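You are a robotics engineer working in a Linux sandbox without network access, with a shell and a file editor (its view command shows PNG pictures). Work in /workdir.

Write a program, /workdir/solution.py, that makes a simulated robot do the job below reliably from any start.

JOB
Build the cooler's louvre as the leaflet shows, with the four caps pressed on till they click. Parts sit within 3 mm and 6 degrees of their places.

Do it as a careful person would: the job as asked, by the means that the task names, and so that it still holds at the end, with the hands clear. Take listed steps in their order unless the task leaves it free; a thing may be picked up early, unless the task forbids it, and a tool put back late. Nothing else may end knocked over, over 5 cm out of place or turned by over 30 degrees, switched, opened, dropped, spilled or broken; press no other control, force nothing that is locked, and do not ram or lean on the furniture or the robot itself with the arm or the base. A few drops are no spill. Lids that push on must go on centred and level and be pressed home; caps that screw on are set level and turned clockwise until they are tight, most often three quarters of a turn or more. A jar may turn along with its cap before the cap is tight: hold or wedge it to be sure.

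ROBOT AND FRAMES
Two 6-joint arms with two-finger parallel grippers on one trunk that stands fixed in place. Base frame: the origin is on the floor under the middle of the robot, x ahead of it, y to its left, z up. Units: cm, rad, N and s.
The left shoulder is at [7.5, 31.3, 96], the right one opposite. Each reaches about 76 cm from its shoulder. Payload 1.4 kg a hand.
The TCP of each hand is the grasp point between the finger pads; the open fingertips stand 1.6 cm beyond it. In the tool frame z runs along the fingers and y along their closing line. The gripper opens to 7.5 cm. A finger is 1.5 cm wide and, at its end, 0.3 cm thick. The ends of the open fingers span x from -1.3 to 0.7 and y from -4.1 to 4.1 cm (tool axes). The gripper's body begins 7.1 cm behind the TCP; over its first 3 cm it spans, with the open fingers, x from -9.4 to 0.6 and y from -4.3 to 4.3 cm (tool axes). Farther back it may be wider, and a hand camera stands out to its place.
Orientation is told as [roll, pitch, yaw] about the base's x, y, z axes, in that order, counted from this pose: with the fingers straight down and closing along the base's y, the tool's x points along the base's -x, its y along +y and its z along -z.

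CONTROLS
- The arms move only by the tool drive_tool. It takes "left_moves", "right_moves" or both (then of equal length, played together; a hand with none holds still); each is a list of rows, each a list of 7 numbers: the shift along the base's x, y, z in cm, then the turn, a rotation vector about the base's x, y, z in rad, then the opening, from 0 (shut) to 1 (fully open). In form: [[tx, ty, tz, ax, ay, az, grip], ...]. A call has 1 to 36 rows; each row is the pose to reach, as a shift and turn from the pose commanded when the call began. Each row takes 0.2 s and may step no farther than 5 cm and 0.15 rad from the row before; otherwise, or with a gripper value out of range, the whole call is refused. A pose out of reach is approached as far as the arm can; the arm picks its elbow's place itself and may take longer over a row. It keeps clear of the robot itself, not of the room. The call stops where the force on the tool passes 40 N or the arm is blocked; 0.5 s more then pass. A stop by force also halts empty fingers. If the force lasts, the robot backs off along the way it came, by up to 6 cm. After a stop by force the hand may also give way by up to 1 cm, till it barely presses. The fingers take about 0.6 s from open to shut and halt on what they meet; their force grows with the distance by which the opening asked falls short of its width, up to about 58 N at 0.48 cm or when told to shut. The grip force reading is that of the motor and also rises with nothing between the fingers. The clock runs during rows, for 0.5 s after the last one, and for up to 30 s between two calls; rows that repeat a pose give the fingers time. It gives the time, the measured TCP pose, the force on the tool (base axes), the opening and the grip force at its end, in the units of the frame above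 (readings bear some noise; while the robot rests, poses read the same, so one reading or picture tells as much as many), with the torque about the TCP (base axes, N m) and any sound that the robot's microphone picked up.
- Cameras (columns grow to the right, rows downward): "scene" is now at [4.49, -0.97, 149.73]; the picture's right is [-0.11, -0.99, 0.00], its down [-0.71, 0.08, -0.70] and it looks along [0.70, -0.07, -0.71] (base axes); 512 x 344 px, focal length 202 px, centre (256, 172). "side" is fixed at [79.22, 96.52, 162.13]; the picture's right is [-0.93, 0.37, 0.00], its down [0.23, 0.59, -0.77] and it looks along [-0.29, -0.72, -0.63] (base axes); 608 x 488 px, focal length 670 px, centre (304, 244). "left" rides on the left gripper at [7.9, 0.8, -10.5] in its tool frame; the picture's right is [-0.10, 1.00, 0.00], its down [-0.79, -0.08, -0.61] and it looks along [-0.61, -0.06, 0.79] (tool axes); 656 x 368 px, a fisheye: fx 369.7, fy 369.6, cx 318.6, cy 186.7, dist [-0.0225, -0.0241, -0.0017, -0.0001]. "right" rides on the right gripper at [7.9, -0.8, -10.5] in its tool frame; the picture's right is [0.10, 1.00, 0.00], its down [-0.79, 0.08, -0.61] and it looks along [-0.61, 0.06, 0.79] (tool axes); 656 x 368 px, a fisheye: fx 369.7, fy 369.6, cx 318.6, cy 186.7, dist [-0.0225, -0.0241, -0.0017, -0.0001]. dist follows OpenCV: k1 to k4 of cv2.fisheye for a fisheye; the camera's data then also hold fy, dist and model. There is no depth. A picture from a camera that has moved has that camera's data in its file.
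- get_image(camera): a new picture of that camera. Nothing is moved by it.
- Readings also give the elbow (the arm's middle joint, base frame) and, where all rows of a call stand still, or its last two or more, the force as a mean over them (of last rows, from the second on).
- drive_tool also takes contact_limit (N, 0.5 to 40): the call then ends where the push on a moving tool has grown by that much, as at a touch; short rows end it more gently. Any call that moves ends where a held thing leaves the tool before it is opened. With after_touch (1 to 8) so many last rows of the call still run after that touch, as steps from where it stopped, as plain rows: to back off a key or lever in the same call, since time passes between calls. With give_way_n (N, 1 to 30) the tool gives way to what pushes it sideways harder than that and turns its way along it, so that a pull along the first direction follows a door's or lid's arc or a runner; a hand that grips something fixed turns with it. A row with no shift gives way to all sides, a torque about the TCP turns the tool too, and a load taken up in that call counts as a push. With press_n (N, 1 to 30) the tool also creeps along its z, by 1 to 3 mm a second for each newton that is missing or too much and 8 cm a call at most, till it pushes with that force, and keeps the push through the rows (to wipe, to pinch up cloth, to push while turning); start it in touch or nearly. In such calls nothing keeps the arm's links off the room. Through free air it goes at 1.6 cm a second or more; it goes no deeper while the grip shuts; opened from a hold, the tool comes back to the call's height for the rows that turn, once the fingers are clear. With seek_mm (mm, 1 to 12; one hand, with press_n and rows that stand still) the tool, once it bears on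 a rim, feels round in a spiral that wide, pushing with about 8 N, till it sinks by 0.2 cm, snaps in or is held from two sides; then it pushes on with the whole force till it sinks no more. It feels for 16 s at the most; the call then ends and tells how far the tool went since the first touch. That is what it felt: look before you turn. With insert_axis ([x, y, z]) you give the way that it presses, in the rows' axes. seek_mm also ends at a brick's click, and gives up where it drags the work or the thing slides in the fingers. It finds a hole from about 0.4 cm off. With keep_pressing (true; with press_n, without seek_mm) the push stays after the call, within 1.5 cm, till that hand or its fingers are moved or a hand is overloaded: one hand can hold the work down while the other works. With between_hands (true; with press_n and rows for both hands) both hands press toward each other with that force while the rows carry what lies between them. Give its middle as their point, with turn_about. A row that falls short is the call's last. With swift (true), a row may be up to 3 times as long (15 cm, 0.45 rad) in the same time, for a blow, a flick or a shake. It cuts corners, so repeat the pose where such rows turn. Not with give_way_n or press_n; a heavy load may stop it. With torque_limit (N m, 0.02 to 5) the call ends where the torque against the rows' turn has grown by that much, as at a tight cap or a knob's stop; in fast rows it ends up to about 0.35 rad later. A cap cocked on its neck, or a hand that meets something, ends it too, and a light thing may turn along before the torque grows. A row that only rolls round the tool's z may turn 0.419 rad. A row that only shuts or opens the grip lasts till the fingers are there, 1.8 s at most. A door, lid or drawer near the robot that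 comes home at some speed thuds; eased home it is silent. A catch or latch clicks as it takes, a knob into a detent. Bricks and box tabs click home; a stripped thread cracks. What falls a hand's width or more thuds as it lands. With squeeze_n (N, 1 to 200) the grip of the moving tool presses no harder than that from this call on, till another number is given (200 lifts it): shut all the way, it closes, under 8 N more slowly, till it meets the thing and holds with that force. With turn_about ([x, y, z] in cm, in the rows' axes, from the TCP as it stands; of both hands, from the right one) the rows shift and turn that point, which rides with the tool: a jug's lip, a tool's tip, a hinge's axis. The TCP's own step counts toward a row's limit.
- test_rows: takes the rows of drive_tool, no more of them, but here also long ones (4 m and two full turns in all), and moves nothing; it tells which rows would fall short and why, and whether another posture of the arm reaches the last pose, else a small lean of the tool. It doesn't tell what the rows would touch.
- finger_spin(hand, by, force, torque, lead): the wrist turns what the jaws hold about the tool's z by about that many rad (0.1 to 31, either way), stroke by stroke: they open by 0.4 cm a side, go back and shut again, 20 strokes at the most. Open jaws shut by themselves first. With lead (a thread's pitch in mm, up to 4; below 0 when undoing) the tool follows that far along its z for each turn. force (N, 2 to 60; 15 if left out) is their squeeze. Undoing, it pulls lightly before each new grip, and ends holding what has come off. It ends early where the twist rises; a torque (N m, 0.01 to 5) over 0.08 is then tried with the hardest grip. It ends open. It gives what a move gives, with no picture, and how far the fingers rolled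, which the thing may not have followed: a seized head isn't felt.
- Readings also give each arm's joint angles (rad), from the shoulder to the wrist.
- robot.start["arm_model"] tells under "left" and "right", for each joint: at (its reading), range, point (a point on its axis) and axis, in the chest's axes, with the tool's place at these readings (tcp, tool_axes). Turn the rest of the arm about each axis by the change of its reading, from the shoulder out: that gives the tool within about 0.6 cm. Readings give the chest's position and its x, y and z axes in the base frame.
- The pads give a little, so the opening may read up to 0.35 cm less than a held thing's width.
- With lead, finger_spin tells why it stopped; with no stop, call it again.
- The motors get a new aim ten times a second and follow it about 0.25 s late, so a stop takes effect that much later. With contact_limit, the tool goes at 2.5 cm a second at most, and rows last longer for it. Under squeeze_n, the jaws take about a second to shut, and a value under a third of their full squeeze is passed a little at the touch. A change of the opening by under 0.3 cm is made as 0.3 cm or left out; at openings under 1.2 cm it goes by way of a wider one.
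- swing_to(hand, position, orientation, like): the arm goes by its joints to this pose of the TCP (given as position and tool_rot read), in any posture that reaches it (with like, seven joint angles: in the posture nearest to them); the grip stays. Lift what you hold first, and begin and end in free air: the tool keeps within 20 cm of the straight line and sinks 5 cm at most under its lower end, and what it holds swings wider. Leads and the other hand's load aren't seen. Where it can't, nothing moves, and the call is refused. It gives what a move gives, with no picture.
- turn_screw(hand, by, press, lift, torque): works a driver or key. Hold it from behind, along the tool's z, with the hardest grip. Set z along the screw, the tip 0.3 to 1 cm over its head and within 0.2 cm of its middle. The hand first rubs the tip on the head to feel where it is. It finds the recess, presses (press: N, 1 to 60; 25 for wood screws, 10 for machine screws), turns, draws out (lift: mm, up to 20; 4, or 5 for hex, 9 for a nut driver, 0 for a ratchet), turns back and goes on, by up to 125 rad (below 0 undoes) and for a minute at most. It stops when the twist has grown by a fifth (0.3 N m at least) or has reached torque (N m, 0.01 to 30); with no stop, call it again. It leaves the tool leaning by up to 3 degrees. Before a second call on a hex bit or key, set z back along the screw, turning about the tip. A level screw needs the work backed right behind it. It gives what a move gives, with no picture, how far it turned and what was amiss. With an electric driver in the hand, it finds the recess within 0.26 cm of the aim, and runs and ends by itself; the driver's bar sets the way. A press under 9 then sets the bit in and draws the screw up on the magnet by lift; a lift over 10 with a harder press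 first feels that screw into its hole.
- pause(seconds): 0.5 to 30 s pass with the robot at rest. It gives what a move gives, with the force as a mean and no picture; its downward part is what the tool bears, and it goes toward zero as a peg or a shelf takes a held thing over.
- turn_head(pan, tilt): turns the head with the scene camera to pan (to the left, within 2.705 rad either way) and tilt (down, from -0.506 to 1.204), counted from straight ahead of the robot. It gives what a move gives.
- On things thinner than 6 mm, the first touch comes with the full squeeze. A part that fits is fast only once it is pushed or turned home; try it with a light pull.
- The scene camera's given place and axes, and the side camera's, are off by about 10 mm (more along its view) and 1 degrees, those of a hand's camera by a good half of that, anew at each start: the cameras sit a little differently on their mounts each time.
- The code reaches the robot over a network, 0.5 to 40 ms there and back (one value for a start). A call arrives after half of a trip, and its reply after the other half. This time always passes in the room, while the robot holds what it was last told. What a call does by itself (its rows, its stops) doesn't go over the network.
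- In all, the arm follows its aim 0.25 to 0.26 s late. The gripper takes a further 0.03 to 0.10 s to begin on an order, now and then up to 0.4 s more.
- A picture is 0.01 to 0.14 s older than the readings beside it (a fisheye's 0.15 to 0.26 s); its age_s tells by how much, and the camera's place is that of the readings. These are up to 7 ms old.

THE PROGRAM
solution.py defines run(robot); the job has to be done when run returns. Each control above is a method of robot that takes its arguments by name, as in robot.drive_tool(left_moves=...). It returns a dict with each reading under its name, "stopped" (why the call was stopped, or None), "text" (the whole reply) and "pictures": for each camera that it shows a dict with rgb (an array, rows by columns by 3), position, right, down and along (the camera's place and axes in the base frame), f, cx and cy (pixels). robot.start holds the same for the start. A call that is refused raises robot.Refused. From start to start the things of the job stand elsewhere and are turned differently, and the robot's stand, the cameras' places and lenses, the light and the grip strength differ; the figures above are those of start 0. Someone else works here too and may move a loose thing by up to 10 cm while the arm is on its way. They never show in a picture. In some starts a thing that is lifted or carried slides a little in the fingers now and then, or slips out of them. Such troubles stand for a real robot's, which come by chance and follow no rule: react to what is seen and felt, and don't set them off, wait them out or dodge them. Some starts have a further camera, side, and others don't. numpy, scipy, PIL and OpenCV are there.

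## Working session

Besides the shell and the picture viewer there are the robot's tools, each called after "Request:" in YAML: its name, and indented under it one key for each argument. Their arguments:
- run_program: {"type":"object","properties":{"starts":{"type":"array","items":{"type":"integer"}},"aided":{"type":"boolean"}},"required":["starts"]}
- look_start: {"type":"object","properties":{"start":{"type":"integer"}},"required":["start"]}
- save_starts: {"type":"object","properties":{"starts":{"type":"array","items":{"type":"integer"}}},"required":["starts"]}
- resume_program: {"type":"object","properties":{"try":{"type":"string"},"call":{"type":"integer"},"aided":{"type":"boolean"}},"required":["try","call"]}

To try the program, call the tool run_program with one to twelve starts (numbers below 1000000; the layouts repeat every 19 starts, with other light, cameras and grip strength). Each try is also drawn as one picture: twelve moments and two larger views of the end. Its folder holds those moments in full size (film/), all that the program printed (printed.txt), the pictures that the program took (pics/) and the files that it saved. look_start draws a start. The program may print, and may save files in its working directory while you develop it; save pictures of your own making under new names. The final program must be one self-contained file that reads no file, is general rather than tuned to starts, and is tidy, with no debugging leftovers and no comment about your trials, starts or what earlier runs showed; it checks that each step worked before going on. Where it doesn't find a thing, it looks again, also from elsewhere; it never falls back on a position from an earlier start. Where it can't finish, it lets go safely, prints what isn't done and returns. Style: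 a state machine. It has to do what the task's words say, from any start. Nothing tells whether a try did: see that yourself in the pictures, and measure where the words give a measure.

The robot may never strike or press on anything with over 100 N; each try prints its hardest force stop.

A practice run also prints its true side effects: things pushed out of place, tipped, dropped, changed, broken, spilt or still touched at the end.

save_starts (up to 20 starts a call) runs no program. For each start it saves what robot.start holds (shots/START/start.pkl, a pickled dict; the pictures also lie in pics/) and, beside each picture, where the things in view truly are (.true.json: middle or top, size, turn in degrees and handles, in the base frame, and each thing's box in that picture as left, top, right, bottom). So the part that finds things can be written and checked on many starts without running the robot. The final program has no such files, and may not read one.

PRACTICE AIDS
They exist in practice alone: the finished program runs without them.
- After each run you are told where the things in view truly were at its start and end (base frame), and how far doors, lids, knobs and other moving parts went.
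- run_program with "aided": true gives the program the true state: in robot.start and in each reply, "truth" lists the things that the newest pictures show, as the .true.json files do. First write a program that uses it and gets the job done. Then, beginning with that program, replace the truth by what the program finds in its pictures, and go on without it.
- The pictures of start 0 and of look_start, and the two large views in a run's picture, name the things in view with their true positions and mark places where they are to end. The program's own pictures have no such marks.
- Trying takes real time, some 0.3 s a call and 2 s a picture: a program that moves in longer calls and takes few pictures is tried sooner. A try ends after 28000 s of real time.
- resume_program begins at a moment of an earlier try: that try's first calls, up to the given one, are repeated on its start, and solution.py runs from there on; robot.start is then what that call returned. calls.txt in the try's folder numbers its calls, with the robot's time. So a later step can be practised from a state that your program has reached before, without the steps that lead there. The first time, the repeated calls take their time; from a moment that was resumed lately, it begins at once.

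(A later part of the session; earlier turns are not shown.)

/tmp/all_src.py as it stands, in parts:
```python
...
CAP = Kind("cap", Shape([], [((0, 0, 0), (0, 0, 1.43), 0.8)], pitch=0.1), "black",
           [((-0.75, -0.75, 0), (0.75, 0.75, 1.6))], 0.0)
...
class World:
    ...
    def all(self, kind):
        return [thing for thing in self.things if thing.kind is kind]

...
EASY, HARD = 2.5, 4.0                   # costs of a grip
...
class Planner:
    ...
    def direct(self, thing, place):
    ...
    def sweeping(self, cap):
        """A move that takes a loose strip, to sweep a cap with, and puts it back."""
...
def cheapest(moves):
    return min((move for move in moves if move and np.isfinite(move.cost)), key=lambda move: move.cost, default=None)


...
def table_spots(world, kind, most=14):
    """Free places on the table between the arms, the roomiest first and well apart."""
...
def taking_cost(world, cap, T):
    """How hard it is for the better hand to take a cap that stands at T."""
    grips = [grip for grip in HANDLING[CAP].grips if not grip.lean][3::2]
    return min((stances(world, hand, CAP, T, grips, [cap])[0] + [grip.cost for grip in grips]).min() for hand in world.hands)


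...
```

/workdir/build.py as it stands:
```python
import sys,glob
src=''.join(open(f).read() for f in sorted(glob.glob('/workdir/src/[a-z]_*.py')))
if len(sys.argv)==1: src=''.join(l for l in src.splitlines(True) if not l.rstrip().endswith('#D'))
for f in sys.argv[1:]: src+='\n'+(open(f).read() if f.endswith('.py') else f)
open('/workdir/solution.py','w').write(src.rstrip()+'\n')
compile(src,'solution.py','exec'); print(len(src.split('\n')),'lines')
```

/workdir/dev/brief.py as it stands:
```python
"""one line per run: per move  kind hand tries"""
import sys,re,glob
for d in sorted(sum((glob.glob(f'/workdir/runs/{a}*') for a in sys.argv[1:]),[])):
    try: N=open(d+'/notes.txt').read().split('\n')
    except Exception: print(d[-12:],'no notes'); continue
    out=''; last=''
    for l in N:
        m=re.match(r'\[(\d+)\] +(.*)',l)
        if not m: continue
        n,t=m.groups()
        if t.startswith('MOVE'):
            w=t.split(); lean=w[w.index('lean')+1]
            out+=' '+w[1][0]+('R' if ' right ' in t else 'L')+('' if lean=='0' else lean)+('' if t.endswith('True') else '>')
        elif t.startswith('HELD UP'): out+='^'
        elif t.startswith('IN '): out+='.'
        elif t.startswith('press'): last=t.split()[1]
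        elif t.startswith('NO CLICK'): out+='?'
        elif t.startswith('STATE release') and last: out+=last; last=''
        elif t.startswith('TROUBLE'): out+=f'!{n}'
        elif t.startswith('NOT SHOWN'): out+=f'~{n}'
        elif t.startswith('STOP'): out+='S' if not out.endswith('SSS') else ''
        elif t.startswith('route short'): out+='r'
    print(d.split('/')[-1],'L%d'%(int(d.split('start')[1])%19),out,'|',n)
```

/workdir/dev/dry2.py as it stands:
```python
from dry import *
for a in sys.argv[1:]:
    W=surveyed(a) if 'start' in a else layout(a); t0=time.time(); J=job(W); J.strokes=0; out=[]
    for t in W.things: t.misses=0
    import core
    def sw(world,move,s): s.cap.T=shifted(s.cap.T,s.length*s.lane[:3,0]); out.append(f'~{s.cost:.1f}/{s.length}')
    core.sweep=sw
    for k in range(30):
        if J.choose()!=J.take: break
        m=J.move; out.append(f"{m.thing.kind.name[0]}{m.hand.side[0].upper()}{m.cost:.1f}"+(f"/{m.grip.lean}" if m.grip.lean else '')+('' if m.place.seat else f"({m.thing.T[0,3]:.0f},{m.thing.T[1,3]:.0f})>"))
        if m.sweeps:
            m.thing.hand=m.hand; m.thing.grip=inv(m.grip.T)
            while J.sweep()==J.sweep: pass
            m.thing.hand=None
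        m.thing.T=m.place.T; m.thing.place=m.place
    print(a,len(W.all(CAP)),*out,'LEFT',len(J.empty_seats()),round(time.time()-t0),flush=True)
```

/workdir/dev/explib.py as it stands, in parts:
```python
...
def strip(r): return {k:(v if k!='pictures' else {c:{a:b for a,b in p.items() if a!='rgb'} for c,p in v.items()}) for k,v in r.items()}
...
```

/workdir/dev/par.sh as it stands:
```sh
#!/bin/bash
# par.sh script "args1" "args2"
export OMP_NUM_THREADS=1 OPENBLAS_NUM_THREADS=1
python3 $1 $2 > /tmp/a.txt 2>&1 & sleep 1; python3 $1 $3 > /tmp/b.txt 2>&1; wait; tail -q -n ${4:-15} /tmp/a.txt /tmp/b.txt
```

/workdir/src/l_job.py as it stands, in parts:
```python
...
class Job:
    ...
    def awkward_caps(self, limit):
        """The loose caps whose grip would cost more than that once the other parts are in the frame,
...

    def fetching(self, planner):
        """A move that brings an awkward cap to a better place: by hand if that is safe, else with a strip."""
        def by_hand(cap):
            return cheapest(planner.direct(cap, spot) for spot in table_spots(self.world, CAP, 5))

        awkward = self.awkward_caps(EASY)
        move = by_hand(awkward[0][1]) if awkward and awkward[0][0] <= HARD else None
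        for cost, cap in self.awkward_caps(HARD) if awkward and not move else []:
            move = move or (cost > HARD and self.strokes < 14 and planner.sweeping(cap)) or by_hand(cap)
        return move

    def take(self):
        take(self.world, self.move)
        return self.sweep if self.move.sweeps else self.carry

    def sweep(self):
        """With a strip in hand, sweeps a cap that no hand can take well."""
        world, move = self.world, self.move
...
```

```bash
cd /workdir/dev && cat > e1.py <<'E'
from sub import *
cut('src/l_job.py','    def fetching','    def take(self)','''    def fetching(self, planner):
        """A move that brings an awkward cap to a better place: by hand if that is safe, else with a strip.
        Where neither will do, the caps beside it are cleared away first."""
        def by_hand(cap):
            return cheapest(planner.direct(cap, spot) for spot in table_spots(world, CAP, 5))

        def clearing(cap):
            beside = [c for c in world.all(CAP) if c.place is None and 0 < np.linalg.norm((c.T - cap.T)[:3, 3]) < 13]
            return cheapest(by_hand(c) for c in beside if taking_cost(world, c, c.T) + 1.5 * c.misses <= HARD)

        world, awkward = self.world, self.awkward_caps(EASY)
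        move = by_hand(awkward[0][1]) if awkward and awkward[0][0] <= HARD else None
        for cost, cap in self.awkward_caps(HARD) if awkward and not move else []:
            move = move or (cost > HARD and self.strokes < 14 and planner.sweeping(cap)) or clearing(cap) or by_hand(cap)
        return move

''')
E
python3 e1.py; cp ../keep/L17.pkl ../keep/L17b.pkl; time ./par.sh dry2.py "023_start112 1 2 3 4 6" "023_start121 9 11 12 13 18"
```

```text
023_start112 4 kR10.3/-35(60,-31)> ~6.7/19.5 ~5.1/6.0 vL3.1 vR0.3 vL1.6 vL1.3 vL1.0 vL0.8 vL0.6 vL0.5 vL0.5 lR1.6 kR5.0/-35 kR4.4/-35 cL1.4 cR1.6 cR1.8 cL1.6 LEFT 0 37
1 4 kR6.2(59,-23)> ~4.7/6.0 ~8.3/6.0 vL0.6 vL0.5 vL0.5 vL0.5 vL0.5 vL0.5 vL0.5 vL0.5 lL1.7 kR6.1/-35 kR4.7/-35 cL0.9 cR1.5 cR1.2 cR1.5 LEFT 0 53
2 4 cR2.3(72,-20)> vL3.1 vR0.2 vL1.6 vL1.4 vL1.2 vL1.0 vL0.7 vL0.5 vL0.5 lR1.2 kR4.8/-35 kR4.6/-35 cL1.4 cR0.9 cR1.8 cR1.9 LEFT 0 35
3 4 vL3.3 vR0.1 vL3.3 vR0.1 vL3.3 vR0.1 vL3.3 vR0.2 vL2.3 vL1.7 vL1.5 vL1.3 lR1.0 kR4.5/-35 kR4.8/-35 cR1.4 cR0.6 cR0.8 cR0.6 LEFT 0 28
4 4 cL3.2(65,-3)> vL0.7 vL0.5 vL0.5 vL0.5 vL0.5 vL0.5 vL0.5 vL0.5 lR1.9 kR5.1/-35 kR2.3 cL0.9 cL0.6 cR1.1 cR1.5 LEFT 0 45
6 4 kR6.5(57,-38)> ~4.8/6.0 ~5.0/7.5 vL2.7 vR0.2 vL1.7 vL1.4 vL1.0 vL0.8 vL0.5 vL0.5 vL0.5 lR1.2 kR4.6/35 kR4.0 cL1.5 cR1.4 cR1.4 cR1.5 LEFT 0 44
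023_start121 4 kR5.9(46,-36)> ~5.2/7.5 ~8.5/7.5 vL3.2 vR0.3 vL1.6 vL1.4 vL1.1 vL0.9 vL0.7 vL0.7 vL0.5 lR1.4 kR4.7/35 kR1.9 cR1.1 cR4.9(65,-22)> cL1.4 cR1.2 cR1.5 LEFT 0 92
9 4 vL0.8 vL0.5 vL0.5 vL0.5 vL0.5 vL0.5 vL0.5 vL0.5 lR1.9 kR5.3/-35 kR2.2 cL1.2 cR1.4 cR1.1 cR1.1 LEFT 0 21
11 4 kR7.3(53,-34)> ~6.1/9.0 vL2.6 vL1.3 vL1.0 vL0.8 vL0.5 vL0.5 vL0.5 vL0.5 lR1.5 kR5.2/35 kR4.7/-35 cL1.0 cR1.1 cR1.3 cR1.6 LEFT 0 33
12 4 cR2.9(68,-13)> vL1.5 vL1.1 vL0.9 vL0.7 vL0.5 vL0.5 vL0.5 vL0.5 lR1.2 kR4.4/-35 kR2.1 cL1.0 cR1.1 cR0.9 cR1.2 LEFT 0 28
13 4 kR7.5(52,-26)> ~5.8/6.0 cL1.9(69,10)> vL1.2 vL0.9 vL0.7 vL0.5 vL0.5 vL0.5 vL0.5 vL0.5 lR1.7 kR5.2/-35 kR2.4 cL1.0 cL0.6 cR1.2 cR0.7 LEFT 0 50
18 4 kR7.1(51,-44)> ~6.4/7.5 cR1.8(71,-13)> vR1.0 vR1.5 vR2.2 vL2.9 vL1.6 vL1.3 vL1.1 vL0.9 lR1.0 kR4.5/-35 kR3.4 cR1.5 cR0.7 cR0.9 cR1.0 LEFT 0 40
real	4m50.299s
user	8m58.685s
sys	0m1.022s
```

```bash
cd /workdir && python3 build.py dev/rec.py
```

```text
2317 lines
```

Request:
run_program:
  starts: [138,124,131,114,115,103,104]

```text
start 138: the program ran to its end; ended at 1023 s after 482 calls; force stops 0; side effects: none; picture: runs/024_start138/film.png
truly, at the start (base frame, cm): vane middle [27.6, 31.3, 75.4], turned -47.0 degrees; vane middle [29.6, 29.2, 75.4], turned -47.0 degrees; vane middle [31.5, 27.2, 75.4], turned -47.0 degrees; vane middle [33.4, 25.2, 75.4], turned -47.0 degrees; vane middle [35.3, 23.1, 75.4], turned -47.0 degrees; vane middle [37.3, 21.1, 75.4], turned -47.0 degrees; vane middle [39.2, 19.1, 75.4], turned -47.0 degrees; vane middle [41.1, 17.0, 75.4], turned -47.0 degrees; link bar middle [58.7, -40.0, 75.2], turned -47.0 degrees; keeper strip middle [64.9, -30.7, 74.8], turned -47.0 degrees; keeper strip middle [68.8, -27.0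, 74.8], turned -47.0 degrees; press cap middle [60.2, -47.8, 73.9], turned 130.0 degrees; press cap middle [74.8, -25.1, 73.9], turned -94.0 degrees; press cap middle [53.2, -40.5, 73.9], turned 78.0 degrees; press cap middle [39.9, -27.1, 73.9], turned -2.0 degrees; vane stand middle [34.4, 24.1, 73.8], turned -47.0 degrees
truly, at the end (base frame, cm): vane middle [39.8, 1.3, 76.2], turned -51.0 degrees; vane middle [41.5, -0.8, 76.2], turned -51.0 degrees; vane middle [43.3, -3.0, 76.2], turned -51.0 degrees; vane middle [45.0, -5.2, 76.2], turned -51.0 degrees; vane middle [46.8, -7.3, 76.2], turned -51.0 degrees; vane middle [48.5, -9.5, 76.2], turned -51.0 degrees; vane middle [50.3, -11.7, 76.2], turned -51.0 degrees; vane middle [52.0, -13.9, 76.2], turned -51.0 degrees; link bar middle [45.9, -6.2, 77.6], turned -51.0 degrees; keeper strip middle [51.7, -1.5, 78.2], turned -51.0 degrees; keeper strip middle [40.0, -10.9, 78.2], turned -51.0 degrees; press cap middle [59.4, -11.0, 79.5], turned -177.0 degrees; press cap middle [47.8, -20.4, 79.5], turned -92.0 degrees; press cap middle [32.4, -1.5, 79.5], turned 131.0 degrees; press cap middle [44.1, 8.0, 79.5], turned 36.0 degrees; vane stand middle [34.6, 24.1, 73.8], turned -45.0 degrees
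The louvre is built.

start 124: the program ran to its end; ended at 1237 s after 602 calls; force stops 0; side effects: none; picture: runs/024_start124/film.png
truly, at the start (base frame, cm): vane middle [48.6, 33.1, 76.7], turned -66.0 degrees; vane middle [49.7, 30.6, 76.7], turned -66.0 degrees; vane middle [50.8, 28.0, 76.7], turned -66.0 degrees; vane middle [52.0, 25.4, 76.7], turned -66.0 degrees; vane middle [53.1, 22.9, 76.7], turned -66.0 degrees; vane middle [54.2, 20.3, 76.7], turned -66.0 degrees; vane middle [55.3, 17.7, 76.7], turned -66.0 degrees; vane middle [56.4, 15.2, 76.7], turned -66.0 degrees; link bar middle [44.5, -33.0, 76.5], turned -82.0 degrees; keeper strip middle [62.9, -40.0, 76.1], turned -99.0 degrees; keeper strip middle [68.2, -40.9, 76.1], turned -99.0 degrees; press cap middle [74.2, -4.1, 75.2], turned 94.0 degrees; press cap middle [39.4, -28.1, 75.2], turned 94.0 degrees; press cap middle [56.3, -36.5, 75.2], turned 146.0 degrees; press cap middle [45.2, -51.0, 75.2], turned -179.0 degrees; louvre frame middle [58.1, -7.3, 78.0], turned -92.0 degrees
truly, at the end (base frame, cm): vane middle [57.9, -8.6, 77.5], turned -92.0 degrees; vane middle [58.0, -5.8, 77.5], turned -92.0 degrees; vane middle [58.1, -3.0, 77.5], turned -92.0 degrees; vane middle [58.2, -0.2, 77.5], turned -92.0 degrees; vane middle [58.3, 2.6, 77.5], turned -92.0 degrees; vane middle [57.8, -11.4, 77.5], turned -92.0 degrees; vane middle [57.7, -14.2, 77.5], turned -92.0 degrees; vane middle [57.6, -17.0, 77.5], turned -92.0 degrees; link bar middle [57.9, -7.2, 78.9], turned -92.0 degrees; keeper strip middle [65.6, -7.5, 79.5], turned -92.0 degrees; keeper strip middle [50.5, -7.1, 79.5], turned -92.0 degrees; press cap middle [65.9, 4.7, 80.8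], turned 148.0 degrees; press cap middle [50.1, -19.2, 80.8], turned 96.0 degrees; press cap middle [50.9, 5.2, 80.8], turned -171.0 degrees; press cap middle [65.1, -19.7, 80.8], turned -147.0 degrees; vane stand middle [52.3, 24.7, 75.1], turned -67.0 degrees
A step failed: the vane does not sit in its seat.
The louvre is built.

start 131: the program ran to its end; ended at 1304 s after 666 calls; force stops 0; side effects: none; picture: runs/024_start131/film.png
truly, at the start (base frame, cm): vane middle [48.2, 37.8, 77.2], turned -93.0 degrees; vane middle [48.0, 35.0, 77.2], turned -93.0 degrees; vane middle [47.9, 32.2, 77.2], turned -93.0 degrees; vane middle [47.8, 29.4, 77.2], turned -93.0 degrees; vane middle [47.6, 26.6, 77.2], turned -93.0 degrees; vane middle [47.5, 23.8, 77.2], turned -93.0 degrees; vane middle [47.4, 21.0, 77.2], turned -93.0 degrees; vane middle [47.2, 18.2, 77.2], turned -93.0 degrees; link bar middle [46.5, -39.6, 77.0], turned 117.0 degrees; keeper strip middle [58.5, -32.0, 76.6], turned -106.0 degrees; keeper strip middle [63.6, -33.5, 76.6], turned -106.0 degrees; press cap middle [47.6, -20.4, 75.7], turned 75.0 degrees; vane stand middle [47.7, 28.0, 75.7], turned -93.0 degrees; louvre frame middle [57.2, -0.8, 78.6], turned -86.0 degrees; strip rest middle [61.1, -32.7, 75.5], turned -106.0 degrees
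truly, at the end (base frame, cm): vane middle [56.7, 6.3, 78.0], turned -86.0 degrees; vane middle [57.1, 0.7, 78.0], turned -86.0 degrees; vane middle [57.4, -4.9, 78.0], turned -87.0 degrees; vane middle [57.8, -10.5, 78.0], turned -86.0 degrees; vane middle [57.6, -7.7, 78.0], turned -86.0 degrees; vane middle [57.2, -2.1, 78.0], turned -86.0 degrees; vane middle [56.9, 3.5, 78.0], turned -86.0 degrees; vane middle [56.6, 9.1, 78.0], turned -86.0 degrees; link bar middle [57.2, -0.7, 79.4], turned 94.0 degrees; keeper strip middle [64.7, -0.2, 80.0], turned -87.0 degrees; keeper strip middle [49.7, -1.2, 80.0], turned -87.0 degrees; press cap middle [48.9, 11.0, 81.3], turned -135.0 degrees; press cap middle [50.4, -13.4, 81.3], turned 43.0 degrees; press cap middle [65.4, -12.5, 81.3], turned 98.0 degrees; press cap middle [63.9, 11.9, 81.3], turned 119.0 degrees; vane stand middle [47.7, 27.9, 75.7], turned -93.0 degrees
A step failed: the cap is not where it was.
The louvre is built.

start 114: the program ran to its end; ended at 1963 s after 901 calls; force stops 0; side effects: none; picture: runs/024_start114/film.png
truly, at the start (base frame, cm): vane middle [46.5, 36.9, 76.0], turned -62.0 degrees; vane middle [47.8, 34.4, 76.0], turned -62.0 degrees; vane middle [49.1, 31.9, 76.0], turned -62.0 degrees; vane middle [50.4, 29.5, 76.0], turned -62.0 degrees; vane middle [51.7, 27.0, 76.0], turned -62.0 degrees; vane middle [53.0, 24.5, 76.0], turned -62.0 degrees; vane middle [54.3, 22.0, 76.0], turned -62.0 degrees; vane middle [55.6, 19.6, 76.0], turned -62.0 degrees; link bar middle [40.4, -37.5, 75.8], turned 104.0 degrees; keeper strip middle [53.1, -31.7, 75.4], turned -98.0 degrees; keeper strip middle [58.5, -32.5, 75.4], turned -98.0 degrees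; press cap middle [71.9, -31.8, 74.5], turned -5.0 degrees; press cap middle [44.6, -13.8, 74.5], turned -159.0 degrees; press cap middle [67.7, -20.5, 74.5], turned 95.0 degrees; press cap middle [64.1, -18.9, 74.5], turned 177.0 degrees; strip rest middle [55.8, -32.1, 74.3], turned -98.0 degrees
truly, at the end (base frame, cm): vane middle [55.9, -9.1, 76.8], turned -92.0 degrees; vane middle [55.8, -11.9, 76.8], turned -92.0 degrees; vane middle [56.0, -6.4, 76.8], turned -92.0 degrees; vane middle [56.1, -3.6, 76.8], turned -92.0 degrees; vane middle [56.2, -0.8, 76.8], turned -92.0 degrees; vane middle [56.3, 2.0, 76.8], turned -92.0 degrees; vane middle [56.4, 4.8, 76.8], turned -92.0 degrees; vane middle [56.6, 7.6, 76.8], turned -92.0 degrees; link bar middle [56.2, -2.1, 78.2], turned 88.0 degrees; keeper strip middle [63.7, -2.4, 78.8], turned -92.0 degrees; keeper strip middle [48.7, -1.9, 78.8], turned -92.0 degrees; press cap middle [48.3, -14.1, 80.1], turned 11.0 degrees; press cap middle [64.2, 9.8, 80.1], turned -168.0 degrees; press cap middle [63.3, -14.6, 80.1], turned 96.0 degrees; press cap middle [49.2, 10.3, 80.1], turned -152.0 degrees; vane stand middle [50.7, 28.7, 74.4], turned -62.0 degrees
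A step failed: the vane does not go in.
A step failed: the cap is not where it was.
The louvre is built.

start 115: the program ran to its end; ended at 1516 s after 698 calls; force stops 0; side effects: none; picture: runs/024_start115/film.png
truly, at the start (base frame, cm): vane middle [45.8, 55.8, 76.9], turned -88.0 degrees; vane middle [45.9, 53.0, 76.9], turned -88.0 degrees; vane middle [46.0, 50.2, 76.9], turned -88.0 degrees; vane middle [46.1, 47.4, 76.9], turned -88.0 degrees; vane middle [46.2, 44.6, 76.9], turned -88.0 degrees; vane middle [46.3, 41.8, 76.9], turned -88.0 degrees; vane middle [46.4, 39.0, 76.9], turned -88.0 degrees; vane middle [46.5, 36.2, 76.9], turned -88.0 degrees; link bar middle [44.0, -16.2, 76.7], turned -107.0 degrees; keeper strip middle [56.6, -23.9, 76.3], turned -76.0 degrees; keeper strip middle [61.9, -22.6, 76.3], turned -76.0 degrees; press cap middle [37.3, -19.5, 75.4], turned -93.0 degrees; press cap middle [74.3, -11.1, 75.4], turned -155.0 degrees; press cap middle [69.4, -29.4, 75.4], turned -170.0 degrees; vane stand middle [46.2, 46.0, 75.4], turned -88.0 degrees; strip rest middle [59.2, -23.2, 75.2], turned -76.0 degrees
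truly, at the end (base frame, cm): vane middle [51.5, 21.3, 77.7], turned -85.0 degrees; vane middle [51.8, 18.5, 77.7], turned -85.0 degrees; vane middle [52.0, 15.7, 77.7], turned -85.0 degrees; vane middle [52.3, 12.9, 77.7], turned -85.0 degrees; vane middle [52.5, 10.1, 77.7], turned -85.0 degrees; vane middle [52.8, 7.3, 77.7], turned -86.0 degrees; vane middle [53.0, 4.5, 77.7], turned -85.0 degrees; vane middle [53.3, 1.7, 77.7], turned -85.0 degrees; link bar middle [52.3, 11.5, 79.1], turned -85.0 degrees; keeper strip middle [59.8, 12.2, 79.7], turned 95.0 degrees; keeper strip middle [44.8, 10.9, 79.7], turned -85.0 degrees; press cap middle [58.9, 24.3, 81.0], turned -29.0 degrees; press cap middle [45.9, -1.3, 81.0], turned -138.0 degrees; press cap middle [60.9, 0.0, 81.0], turned -142.0 degrees; press cap middle [43.9, 23.1, 81.0], turned 115.0 degrees; vane stand middle [46.1, 45.2, 75.4], turned -87.0 degrees
The louvre is built.

start 103: the program ran to its end; ended at 1070 s after 511 calls; force stops 0; side effects: none; picture: runs/024_start103/film.png
truly, at the start (base frame, cm): vane middle [58.2, 46.3, 77.1], turned -104.0 degrees; vane middle [57.6, 43.6, 77.1], turned -104.0 degrees; vane middle [56.9, 40.9, 77.1], turned -104.0 degrees; vane middle [56.2, 38.1, 77.1], turned -104.0 degrees; vane middle [55.5, 35.4, 77.1], turned -104.0 degrees; vane middle [54.8, 32.7, 77.1], turned -104.0 degrees; vane middle [54.2, 30.0, 77.1], turned -104.0 degrees; vane middle [53.5, 27.3, 77.1], turned -104.0 degrees; link bar middle [44.8, -27.0, 76.9], turned 116.0 degrees; keeper strip middle [52.6, -23.7, 76.5], turned -82.0 degrees; keeper strip middle [57.9, -23.0, 76.5], turned -82.0 degrees; press cap middle [68.1, -27.1,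 75.6], turned -3.0 degrees; press cap middle [40.7, -14.1, 75.6], turned -78.0 degrees; press cap middle [72.5, -19.5, 75.6], turned -79.0 degrees; strip rest middle [55.2, -23.4, 75.4], turned -82.0 degrees; vane stand middle [55.9, 36.8, 75.6], turned -104.0 degrees
truly, at the end (base frame, cm): vane middle [51.6, 15.9, 77.9], turned -84.0 degrees; vane middle [51.9, 13.1, 77.9], turned -84.0 degrees; vane middle [52.2, 10.4, 77.9], turned -84.0 degrees; vane middle [52.5, 7.6, 77.9], turned -84.0 degrees; vane middle [52.8, 4.8, 77.9], turned -84.0 degrees; vane middle [53.1, 2.0, 77.9], turned -84.0 degrees; vane middle [53.4, -0.8, 77.9], turned -84.0 degrees; vane middle [53.7, -3.6, 77.9], turned -84.0 degrees; link bar middle [52.7, 6.3, 79.3], turned 96.0 degrees; keeper strip middle [60.1, 7.0, 79.9], turned -84.0 degrees; keeper strip middle [45.2, 5.4, 79.9], turned -84.0 degrees; press cap middle [43.9, 17.5, 81.3], turned 44.0 degrees; press cap middle [58.8, 19.1, 81.3], turned -29.0 degrees; press cap middle [46.5, -6.7, 81.3], turned -58.0 degrees; press cap middle [61.4, -5.1, 81.3], turned -37.0 degrees; vane stand middle [55.7, 36.4, 75.6], turned -103.0 degrees
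The louvre is built.

start 104: the program ran to its end; ended at 943 s after 460 calls; force stops 0; side effects: none; picture: runs/024_start104/film.png
truly, at the start (base frame, cm): vane middle [51.6, 50.7, 75.8], turned -89.0 degrees; vane middle [51.7, 47.9, 75.8], turned -89.0 degrees; vane middle [51.7, 45.1, 75.8], turned -89.0 degrees; vane middle [51.8, 42.3, 75.8], turned -89.0 degrees; vane middle [51.8, 39.5, 75.8], turned -89.0 degrees; vane middle [51.8, 36.7, 75.8], turned -89.0 degrees; vane middle [51.9, 33.9, 75.8], turned -89.0 degrees; vane middle [51.9, 31.1, 75.8], turned -89.0 degrees; link bar middle [40.3, -22.4, 75.6], turned -76.0 degrees; keeper strip middle [51.0, -27.3, 75.2], turned -86.0 degrees; keeper strip middle [56.3, -26.9, 75.2], turned -86.0 degrees; press cap middle [42.0, 6.9, 74.3], turned 93.0 degrees; press cap middle [66.0, -38.3, 74.3], turned -68.0 degrees; press cap middle [65.5, -23.7, 74.3], turned -140.0 degrees; press cap middle [40.2, -37.7, 74.3], turned -91.0 degrees; strip rest middle [53.6, -27.1, 74.1], turned -86.0 degrees
truly, at the end (base frame, cm): vane middle [53.6, 15.8, 76.5], turned -92.0 degrees; vane middle [53.5, 13.0, 76.5], turned -92.0 degrees; vane middle [53.4, 10.2, 76.5], turned -92.0 degrees; vane middle [53.3, 7.4, 76.5], turned -92.0 degrees; vane middle [53.2, 4.6, 76.5], turned -92.0 degrees; vane middle [53.1, 1.8, 76.5], turned -92.0 degrees; vane middle [52.9, -3.8, 76.5], turned -92.0 degrees; vane middle [53.0, -1.0, 76.5], turned -92.0 degrees; link bar middle [53.2, 6.1, 77.9], turned -92.0 degrees; keeper strip middle [60.8, 5.7, 78.6], turned -92.0 degrees; keeper strip middle [45.8, 6.4, 78.6], turned 88.0 degrees; press cap middle [61.3, 17.9, 79.9], turned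 92.0 degrees; press cap middle [45.3, -5.9, 79.9], turned -21.0 degrees; press cap middle [46.3, 18.5, 79.9], turned -88.0 degrees; press cap middle [60.3, -6.5, 79.9], turned -57.0 degrees; vane stand middle [51.7, 40.6, 74.2], turned -88.0 degrees
The louvre is built.
```

```bash
cd /workdir/dev && cp ../solution.py ../keep/sol_024.py && cp -r ../src ../keep/src_024 && python3 brief.py 024; ls -la ../runs/024_start114/jobs.pkl; grep -n "found\|STROKE\|MOVE cap\|TROUBLE" ../runs/024_start131/notes.txt ../runs/024_start114/notes.txt | cut -d/ -f4- | cut -c1-200
```

```text
024_start103 L8  vL. vL. vL. vL. vL. vL^. vL. vL. lR. kR-35. kR-35. cL.20 cR.20 cR.25 cR.25 | 511
024_start104 L9  vL. vL. vL. vL. vL. vL. vL. vL. lR. kR-35. kR. cL.20 cR.15 cR.20 cR.25 | 460
024_start114 L0  kR-35>. vL^^^^^^^^^^!408^ vL^^. vL. vL. vL. vL. vL.. vL. vL. lR. kR-35. kR-35. cL.20 cR!792 cR.25 cR.15 cR.20 | 901
024_start115 L1  kR>. kR>. vL. vL. vL. vL. vL. vL. vL^. vL. lL. kR-35. kR-35^. cL.15 cR.25 cR.20 cR.15 | 698
024_start124 L10  kR-35>. cR>. vR. vR.!163 vR. vR. vL. vL^. vL. vL. vL. lR. kR-35. kR-35. cL.20 cR.20 cR.15 cR^15 | 602
024_start131 L17  kR-35>. vL. vR. vL.. vL. vL. vL. vL. vL. vL. lR. kR-35. kR-35. cL.15 cL.15 cR.5 cR!604 cR^.20 | 666
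024_start138 L5  vR. vR. vR. vR. vR. vL. vL. vL. lR. kR35^ kR35. cR.15 cR.20 cR.5 cR.30 | 482
-rw-r--r-- 1 agent agent 1713815 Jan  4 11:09 ../runs/024_start114/jobs.pkl
notes.txt:2:[18] found [8, 2, 1, 4] [ 72.22 -14.17]q0.95/244 c0.97 [ 76.51 -13.67]q0.92/258 c0.94 [72.69 -4.07]q0.91/235 c0.92 [ 48.77 -19.91]q0.89/270 c0.86
notes.txt:14:[25] STROKE 8.05 [72.69 -4.07] 6.73 94.74 19.50 60.00
notes.txt:40:[95] STROKE inf [ 76.51 -13.67] 5.13 -115.26 6.00 60.00
notes.txt:391:[502] MOVE cap left 1.38 lean 0 tilt 45.00 [ 48.77 -19.91] [64.47 12.65] True
notes.txt:424:[543] MOVE cap left 1.74 lean 0 tilt 54.00 [71.45 15.08] [49.52 11.41] True
notes.txt:450:[570] MOVE cap right 1.89 lean 0 tilt 51.00 [ 72.22 -14.17] [ 66.49 -11.66] True
notes.txt:475:[602] MOVE cap right 1.94 lean 0 tilt 51.00 [ 72.32 -14.04] [ 51.54 -12.9 ] True
notes.txt:478:[604] TROUBLE the cap is not where it was
notes.txt:482:[623] found [8, 2, 1, 4] [ 66.49 -11.66]q0.95/244 c0.97 [49.52 11.41]q0.91/235 c0.92 [64.47 12.65]q0.89/270 c0.86 [ 75.35 -15.92]q0.94/256 c0.90
notes.txt:484:[623] MOVE cap right 2.10 lean 0 tilt 54.00 [ 75.35 -15.92] [ 51.54 -12.9 ] True
notes.txt:2:[18] found [8, 2, 1, 4] [ 70.15 -19.88]q0.95/258 c0.98 [ 74.94 -30.97]q0.93/252 c0.96 [ 66.59 -18.35]q0.91/260 c1.00 [ 46.66 -14.25]q0.78/253 c0.98
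notes.txt:14:[27] STROKE inf [ 66.59 -18.35] 8.58 -164.44 7.50 75.00
notes.txt:190:[408] TROUBLE the vane does not go in
notes.txt:503:[756] MOVE cap left 1.47 lean 0 tilt 40.00 [ 46.66 -14.25] [65.18 10.16] True
notes.txt:533:[790] MOVE cap right 1.07 lean 0 tilt 35.00 [ 54.87 -24.73] [50.18 10.01] True
notes.txt:536:[792] TROUBLE the cap is not where it was
notes.txt:540:[811] found [8, 2, 1, 4] [ 70.15 -19.88]q0.95/258 c0.98 [ 74.94 -30.97]q0.93/252 c0.96 [65.18 10.16]q0.78/253 c0.98 [ 59.33 -20.52]q0.91/176 c0.99
notes.txt:542:[811] MOVE cap right 1.07 lean 0 tilt 35.00 [ 59.33 -20.52] [50.18 10.01] True
notes.txt:573:[842] MOVE cap right 1.20 lean 0 tilt 40.00 [ 70.15 -19.88] [ 65.42 -14.24] True
notes.txt:599:[872] MOVE cap right 1.48 lean 0 tilt 48.00 [ 74.94 -30.97] [ 50.42 -14.39] True
```

View /workdir/runs/024_start114/film.png

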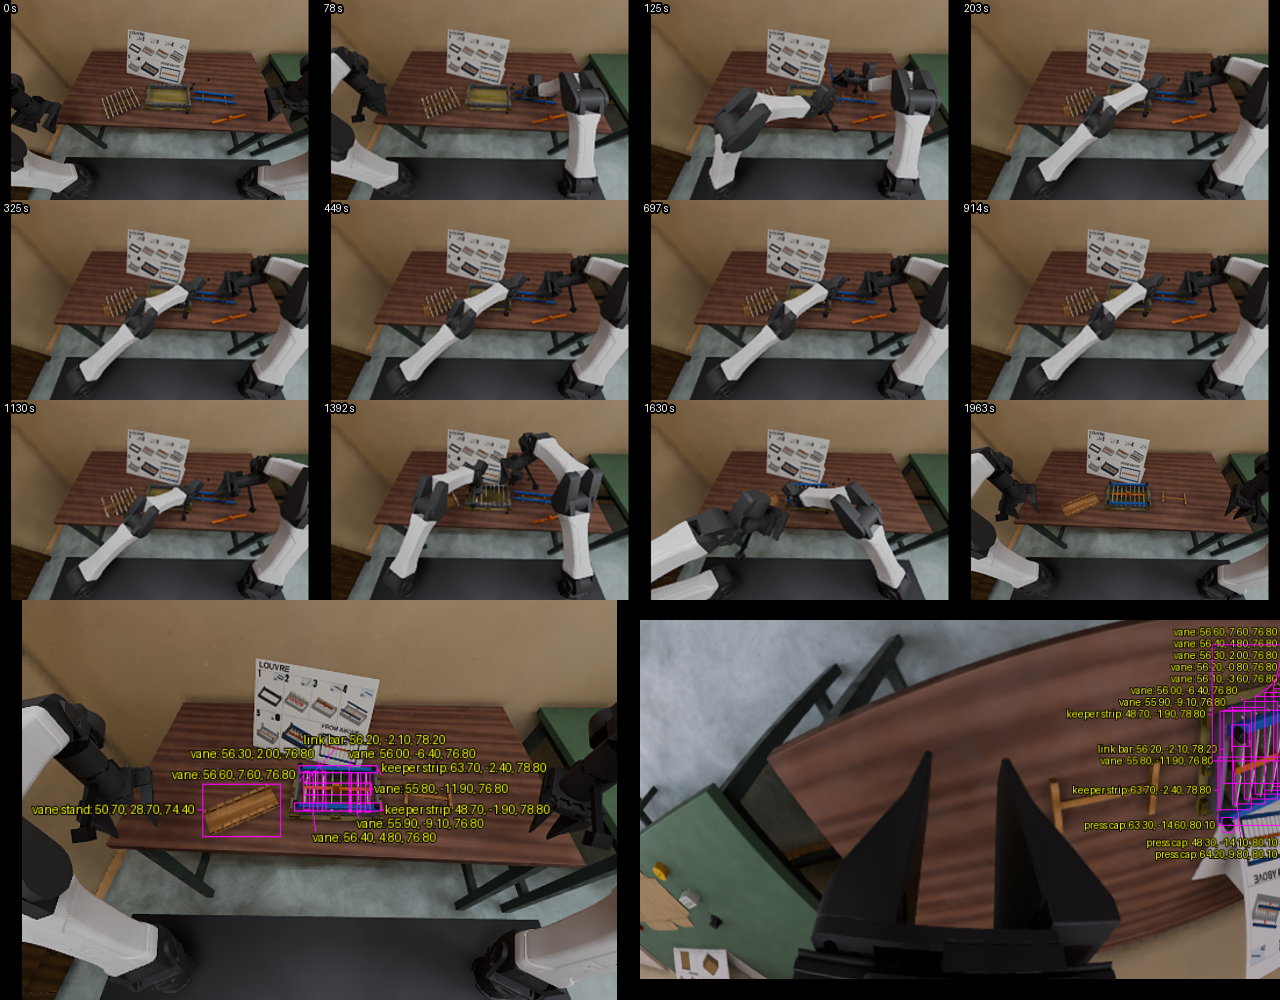

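```bash
cd /workdir/runs && sed -n '14,100p' 024_start114/notes.txt | cut -c1-210
```

```text
[27] STROKE inf [ 66.59 -18.35] 8.58 -164.44 7.50 75.00
[31]   look r:F0.65/264 L0.00/0 t0.94/264 t0.00/0 l:F0.81/700 L0.00/0 t0.67/436 t0.89/90 c0.96 c0.98 x [ 0.61  0.25 -0.37  0.24  0.53 -0.14  0.57 -0.06 -0.11 -0.28 -0.03 -0.02]
[31] sweep cap [ 0.28 -0.05  0.  ] True tip [-1.    0.14  4.02] True [0.1 0.1 0.9]
[37]   look r:F0.75/283 L0.00/0 t0.87/267 t0.00/0 l:F0.82/700 L0.00/0 t0.64/524 t0.88/92 c0.98 c0.97 x [-0.2  -0.19  0.    0.01  0.01 -0.01 -0.19 -0.02 -0.09 -0.01  0.01  0.01]
[37] sweep cap [ 0.29 -0.06  0.  ] True tip [-1.69 -0.11  1.43] True [-0.5  0.  -0.3]
[42]   look r:F0.78/301 L0.00/0 t0.89/266 t0.00/0 l:F0.82/700 L0.00/0 t0.68/558 t0.86/92 c0.98 c0.97 x [-0.06  0.07 -0.    0.   -0.    0.01 -0.05  0.   -0.01 -0.02 -0.    0.01]
[42] sweep cap [ 0.31 -0.07  0.  ] True tip [-1.45 -0.13 -0.14] True [-0.2 -1.   0.2]
[51]   look r:F0.75/356 L0.00/0 t0.93/267 t0.00/0 l:F0.82/700 L0.00/0 t0.75/501 t0.92/81 c0.98 c0.99 x [ 0.06  0.27  0.16 -0.01 -0.01 -0.02  0.08  0.02  0.03  0.04 -0.06 -0.02]
[51] sweep cap [2.78 0.   0.  ] True tip [ 2.86 -0.08  0.02] True [ 0.6  0.  -0.7]
[57]   look r:F0.72/373 L0.00/0 t0.95/265 t0.00/0 l:F0.82/700 L0.00/0 t0.92/449 t0.86/65 c0.98 c0.61 x [-0.12  0.11 -0.02  0.    0.02  0.01 -0.19  0.01  0.02  0.03 -0.03 -0.  ]
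[57] sweep cap [5.26 0.04 0.  ] True tip [5.31 0.15 0.04] True [0.4 0.9 0.8]
[62]   look r:F0.71/359 L0.00/0 t0.94/265 t0.00/0 l:F0.81/700 L0.00/0 t0.94/425 t0.40/23 c0.98 c0.00 x [ 0.12 -0.04 -0.08 -0.   -0.01 -0.   -0.   -0.04 -0.07  0.28  0.15  0.  ]
[62] sweep cap [7.5  0.04 0.  ] False tip [ 7.47  0.12 -0.11] True [ 0.5  1.1 -0.5]
[66]   look r:F0.73/232 L0.00/0 t0.94/266 t0.00/0 l:F0.81/700 L0.00/0 t0.95/354 t0.50/32 c0.97 c0.00 x [ 0.04 -0.11 -0.1  -0.    0.    0.01 -0.1   0.01  0.02  0.07  0.11  0.  ]
[66] sweep cap [7.5  0.04 0.  ] False tip [7.46 0.35 3.3 ] True [-0.2  0.5 -0.4]
[68]   look r:F0.73/232 L0.00/0 t0.93/265 t0.00/0 l:F0.81/700 L0.00/0 t0.95/353 t0.72/26 c0.98 c0.00 x [-0.03 -0.   -0.01  0.    0.01 -0.01 -0.04 -0.01 -0.01 -4.51 -4.32 -0.01]
[68] sweep cap [13.    2.99  0.  ] True tip [7.44 0.36 3.28] True [-0.2  0.5 -0.4]
[68] STATE sweep
[68] STATE carry
[72]   look r:F0.00/0 L0.00/0 t0.86/265 l:F0.82/700 L0.00/0 t0.96/267 c0.99 x [-0.08 -0.16 -0.18  0.16  0.06  0.14  0.02 -0.02 -0.03]
[72] STATE set_in
[73] home 1 [0.16 0.06 0.12]
[75]   look r:F0.00/0 L0.00/0 t0.91/263 l:F0.82/700 L0.00/0 t0.96/274 c0.99 x [-0.06 -0.01 -0.03  0.03  0.04 -0.02  0.01 -0.02 -0.02]
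[75] line keeper strip [ 0.12  0.15 -0.09  0.   -0.    0.  ] [ 0.2 -0.5 -1.4]
[76] lower 1.61 [0.02 0.13 1.51 0.   0.   0.  ] [-0.4  0.   0.2]
[77] lower 0.66 [0.05 0.18 0.56 0.01 0.   0.  ] [-1.  -0.2  1.1]
[78] lower 0.00 [ 0.05  0.12 -0.01  0.    0.    0.  ] [ 0.2 -0.3 -0.7]
[80]   look r:F0.00/0 L0.00/0 t0.92/264 l:F0.82/700 L0.00/0 t0.95/281 c0.98 x [-0.01 -0.04 -0.04 -0.01  0.01 -0.01  0.   -0.02 -0.02]
[80] IN [ 0.06  0.1  -0.12  0.01  0.   -0.  ] [ 0.2 -0.3 -0.7]
[80] STATE release
[84]   look r:F0.00/0 L0.00/0 t0.95/492 l:F0.82/700 L0.00/0 t0.95/236 c1.00 x [ 0.01  0.02  0.01 -0.02  0.01 -0.    0.05  0.05 -0.14]
[84] LEFT keeper strip [ 0.05  0.05 -0.14 -0.01  0.   -0.  ]
[84] STATE choose
[84] MOVE vane left 3.11 lean 0 tilt 45.00 [46.2  36.42] [ 57.89 -11.92] True
[84] STATE take
[86]   look l:F0.00/0 L0.00/0 t0.97/244 c0.98 x [-0.04 -0.16 -0.08 -0.29  0.04 -0.01]
[86] take left vane [-0.31  0.36 -2.48 -0.01 -0.01 -0.  ]
[88] home 2 [0.08 0.03 0.03]
[89]   look l:F0.00/0 L0.00/0 t0.87/306 c0.65 x [ 0.01  0.05 -0.22  0.08  0.29 -0.01]
[89] take left vane [ 0.39  0.07 -0.14  0.02  0.01 -0.  ]
[90] down [ 0.23  0.08  0.17  0.01 -0.01 -0.  ] [-1.2  0.3  0.2]
[91] shut 0.25 30.80 [ 0.16  0.05  0.16  0.01 -0.   -0.  ]
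[92] STATE carry
[97]   look l:F0.79/700 L0.00/0 t0.76/122 r:F0.72/700 L0.00/0 t0.74/187 c0.86 x [-0.3  -0.18 -0.2  -0.03 -0.18 -0.26  0.06 -0.3   0.08]
[97] STATE set_in
[105] home 8 [0.03 0.08 0.26]
[107]   look l:F0.73/700 L0.00/0 t0.51/91 r:F0.70/665 L0.00/0 t0.61/193 c0.85 x [ 0.02  0.08  0.02  0.08 -0.08  0.06  0.21  0.14  0.16]
[107] line vane [ 0.05  0.11 -0.13  0.02  0.01 -0.03] [-0.8  0.4 -0.8]
[111] home 4 [0.05 0.03 0.03]
[113]   look l:F0.72/700 L0.00/0 t0.74/107 r:F0.70/659 L0.00/0 t0.71/185 c0.88 x [ 0.08 -0.09 -0.07  0.02  0.03  0.    0.09 -0.13  0.07]
[113] line vane [ 0.21 -0.18  0.08  0.01 -0.   -0.01] [-1.9  2.   1.3]
[119] home 6 [0.07 0.04 0.03]
[121]   look l:F0.72/700 L0.00/0 t0.68/110 r:F0.70/662 L0.00/0 t0.71/187 c0.88 x [-0.09  0.11  0.13 -0.13 -0.06  0.    0.02 -0.16  0.02]
[121] line vane [-0.14 -0.09 -0.03 -0.    0.   -0.  ] [-0.1  0.   0.3]
[129] home 8 [0.06 0.28 0.34]
[131]   look l:F0.73/700 L0.00/0 t0.70/102 r:F0.71/639 L0.00/0 t0.68/186 c0.87 x [ 0.02 -0.07 -0.04  0.02  0.06 -0.04 -0.   -0.05  0.03]
[131] line vane [-0.21 -0.14 -0.27 -0.01  0.    0.  ] [-0.1  1.4 -0.5]
[132] lower 1.48 [ 0.02  0.1   1.28  0.   -0.    0.  ] [-2.   0.1  0.8]
[133] lower 0.53 [0.05 0.13 1.13 0.01 0.   0.01] [-2.5 -0.6  3. ]
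[135]   look l:F0.64/700 L0.00/0 t0.61/101 r:F0.72/566 L0.00/0 t0.61/168 c0.55 x [ 0.08  0.04 -0.18  0.25  0.1  -0.07 -0.03  0.15 -0.07]
[135] HELD UP [ 0.02  0.09  1.14  0.02 -0.04  0.03] [-2.5 -0.6  3. ]
[143] home 8 [0.5  0.49 0.19]
[145]   look l:F0.76/700 L0.00/0 t0.75/96 r:F0.71/700 L0.00/0 t0.69/186 c0.81 x [-0.09 -0.03  0.07 -0.15 -0.1   0.06 -0.04 -0.1  -0.08]
[145] line vane [-0.51 -0.49  0.1  -0.06  0.03 -0.02] [0.6 0.3 4.9]
[153] home 8 [0.32 0.26 0.37]
[155]   look l:F0.69/700 L0.00/0 t0.83/125 r:F0.72/608 L0.00/0 t0.67/190 c0.75 x [-0.03 -0.12  0.13 -0.07 -0.07 -0.04  0.04 -0.06 -0.  ]
[155] line vane [ 0.38  0.38  0.24  0.02 -0.   -0.  ] [ 0.1 -0.3  0.9]
[163] home 8 [0.08 0.09 0.18]
[165]   look l:F0.71/700 L0.00/0 t0.82/128 r:F0.70/636 L0.00/0 t0.72/188 c0.76 x [ 0.   -0.06 -0.03 -0.04 -0.    0.    0.01  0.01  0.05]
[165] line vane [-0.02 -0.09 -0.07  0.    0.   -0.  ] [-1.3  2.2 -0.3]
[166] lower 1.68 [ 0.    0.01  1.82  0.   -0.    0.  ] [ 1.9 -3.2  0.1]
[167] lower 0.73 [ 0.07  0.06  1.34  0.   -0.   -0.  ] [-0.7  0.  -0.4]
[169]   look l:F0.64/658 L0.00/0 t0.83/90 r:F0.72/590 L0.00/0 t0.61/182 c0.51 x [ 0.05  0.12 -0.03  0.17  0.1   0.03  0.02 -0.05  0.01]
[169] HELD UP [-0.02 -0.06  1.33  0.   -0.01 -0.  ] [-0.7  0.  -0.4]
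[177] home 8 [0.44 0.32 1.27]
[179]   look l:F0.66/700 L0.00/0 t0.76/77 r:F0.70/616 L0.00/0 t0.57/189 c0.69 x [-0.11  0.06  0.08 -0.15 -0.04  0.02 -0.    0.03  0.05]
[179] line vane [-0.38 -0.27 -1.06 -0.02  0.01  0.  ] [-1.4  3.2  0.8]
[185] home 6 [0.03 0.04 0.06]
[187]   look l:F0.72/700 L0.00/0 t0.85/126 r:F0.70/630 L0.00/0 t0.68/189 c0.75 x [ 0.12 -0.02 -0.05  0.07  0.02 -0.01 -0.01 -0.02 -0.04]
[187] line vane [-0.01 -0.1  -0.15 -0.    0.01  0.  ] [ 0.2 -0.2 -0.3]
[188] lower 1.60 [ 0.12  0.01  2.03  0.   -0.   -0.  ] [-1.1  0.5 -0.6]
[190]   look l:F0.68/700 L0.00/0 t0.87/111 r:F0.70/604 L0.00/0 t0.68/196 c0.65 x [-0.01 -0.05 -0.1   0.06  0.05 -0.08  0.01  0.01 -0.01]
[190] HELD UP [ 0.19 -0.04  2.11  0.   -0.   -0.  ] [-1.1  0.5 -0.6]
[197] home 7 [0.04 0.   0.08]
[199]   look l:F0.71/700 L0.00/0 t0.70/84 r:F0.71/625 L0.00/0 t0.71/187 c0.78 x [ 0.08  0.02  0.02  0.09  0.08  0.02  0.   -0.09  0.07]
[199] line vane [-0.02 -0.17 -0.08  0.    0.03 -0.  ] [-0.1  0.3 -0.2]
[207] home 8 [0.28 0.29 0.94]
```

```bash
cd /workdir/runs && sed -n '40,56p' 024_start131/notes.txt | cut -c1-220; grep -n -B14 -A3 "TROUBLE" 024_start124/notes.txt | cut -c1-200
```

```text
[95] STROKE inf [ 76.51 -13.67] 5.13 -115.26 6.00 60.00
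[99]   look r:F0.00/0 L0.00/0 t0.82/198 t0.00/0 l:F0.82/700 L0.00/0 t0.93/610 t0.86/87 c0.81 c0.95 x [-0.06 -0.12 -0.22  0.03 -0.06 -0.02  0.02 -0.   -0.01 -0.23  0.02 -0.01]
[99] sweep cap [ 0.08 -0.22  0.  ] True tip [-1.68 -0.23  3.94] True [0.7 0.5 0. ]
[105]   look r:F0.83/196 L0.00/0 t0.84/200 t0.00/0 l:F0.81/700 L0.00/0 t0.90/634 t0.89/88 c0.79 c0.94 x [-0.04  0.07 -0.02 -0.01  0.04 -0.02 -0.03 -0.01 -0.01 -0.01  0.06 -0.  ]
[105] sweep cap [ 0.04 -0.26  0.  ] True tip [-1.76 -0.18  1.39] True [-0.5 -0.3  0.4]
[109]   look r:F0.83/267 L0.00/0 t0.82/198 t0.00/0 l:F0.81/700 L0.00/0 t0.90/633 t0.89/87 c0.82 c0.94 x [-0.01  0.03  0.02 -0.01 -0.01  0.01  0.03  0.01  0.01 -0.04  0.    0.  ]
[109] sweep cap [ 0.05 -0.29  0.  ] True tip [-1.75 -0.28 -0.04] True [0.  0.7 0.5]
[118]   look r:F0.81/344 L0.00/0 t0.86/196 t0.00/0 l:F0.82/700 L0.00/0 t0.88/633 t0.69/42 c0.85 c0.00 x [ 0.02  0.29 -0.01  0.   -0.02 -0.02 -0.02 -0.   -0.   -2.86  1.83 -0.03]
[118] sweep cap [ 2.11 -3.66  0.  ] True tip [ 2.28 -0.32  0.14] True [ 0.6 -0.2  1.1]
[122]   look r:F0.79/258 L0.00/0 t0.86/198 t0.00/0 l:F0.81/700 L0.00/0 t0.89/613 t0.61/49 c0.84 c0.00 x [ 0.13 -0.29  0.07  0.03 -0.01  0.01  0.03  0.03  0.05  0.01 -0.02  0.  ]
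[122] sweep cap [ 2.13 -3.64  0.  ] True tip [ 2.53 -0.59  2.9 ] True [ 0.3  0.  -0.9]
[122] STATE sweep
[122] STATE carry
[126]   look r:F0.00/0 L0.00/0 t0.77/193 l:F0.82/700 L0.00/0 t0.82/238 c0.82 x [-0.04 -0.21 -0.03  0.08  0.18  0.02  0.01 -0.03 -0.05]
[126] STATE set_in
[128] home 2 [0.09 0.02 0.06]
[130]   look r:F0.00/0 L0.00/0 t0.94/193 l:F0.82/700 L0.00/0 t0.90/201 c0.92 x [ 0.11 -0.24 -0.07  0.01  0.05 -0.01 -0.01 -0.02 -0.06]
106-[147] STATE carry
107-[151]   look r:F0.72/700 L0.15/140 t0.78/113 l:F0.77/538 L0.67/123 t0.75/183 c0.27 x [-0.05  0.12  0.   -0.08  0.01 -0.03  0.05  0.28  0.06]
108-[151] STATE set_in
109-[152] home 1 [0.   0.04 0.03]
110-[154]   look r:F0.70/700 L0.27/140 t0.86/105 l:F0.76/527 L0.71/105 t0.80/178 c0.26 x [ 0.01  0.03  0.    0.04  0.01  0.01  0.   -0.01  0.01]
111-[154] line vane [ 0.01 -0.02  0.03 -0.    0.01 -0.  ] [-0.1  1.  -0.4]
112-[155] lower 1.78 [ 0.04 -0.09  1.66 -0.   -0.   -0.  ] [-0.1 -0.2  0.1]
113-[156] lower 0.83 [ 0.01 -0.11  0.72 -0.   -0.   -0.  ] [0.2 0.  1.1]
114-[157] lower 0.00 [ 0.   -0.05 -0.05 -0.    0.   -0.  ] [-0.2 -0.1 -0.5]
115-[159]   look r:F0.68/624 L0.24/104 t0.46/23 l:F0.81/521 L0.61/140 t0.83/139 c0.08 x [ 0.01 -0.03 -0.04 -0.01 -0.01 -0.    0.03  0.04  0.  ]
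116-[159] IN [ 0.06 -0.05 -0.04  0.   -0.01 -0.  ] [-0.2 -0.1 -0.5]
117-[159] STATE release
118-[163]   look r:F0.72/700 L0.18/140 t0.48/219 l:F0.80/661 L0.66/140 t0.56/151 c0.55 x [ 0.14  0.16 -0.01  0.   -0.    0.   -0.02 -0.09  0.16]
119-[163] LEFT vane [-0.02 -0.09  0.16 -0.03  0.02 -0.01]
120:[163] TROUBLE the vane does not sit in its seat
121-[163] STATE back_off
122-[164] STATE choose
123-[164] MOVE vane right 1.30 lean 0 tilt 25.00 [ 55.6  -14.44] [ 55.68 -14.46] True
```

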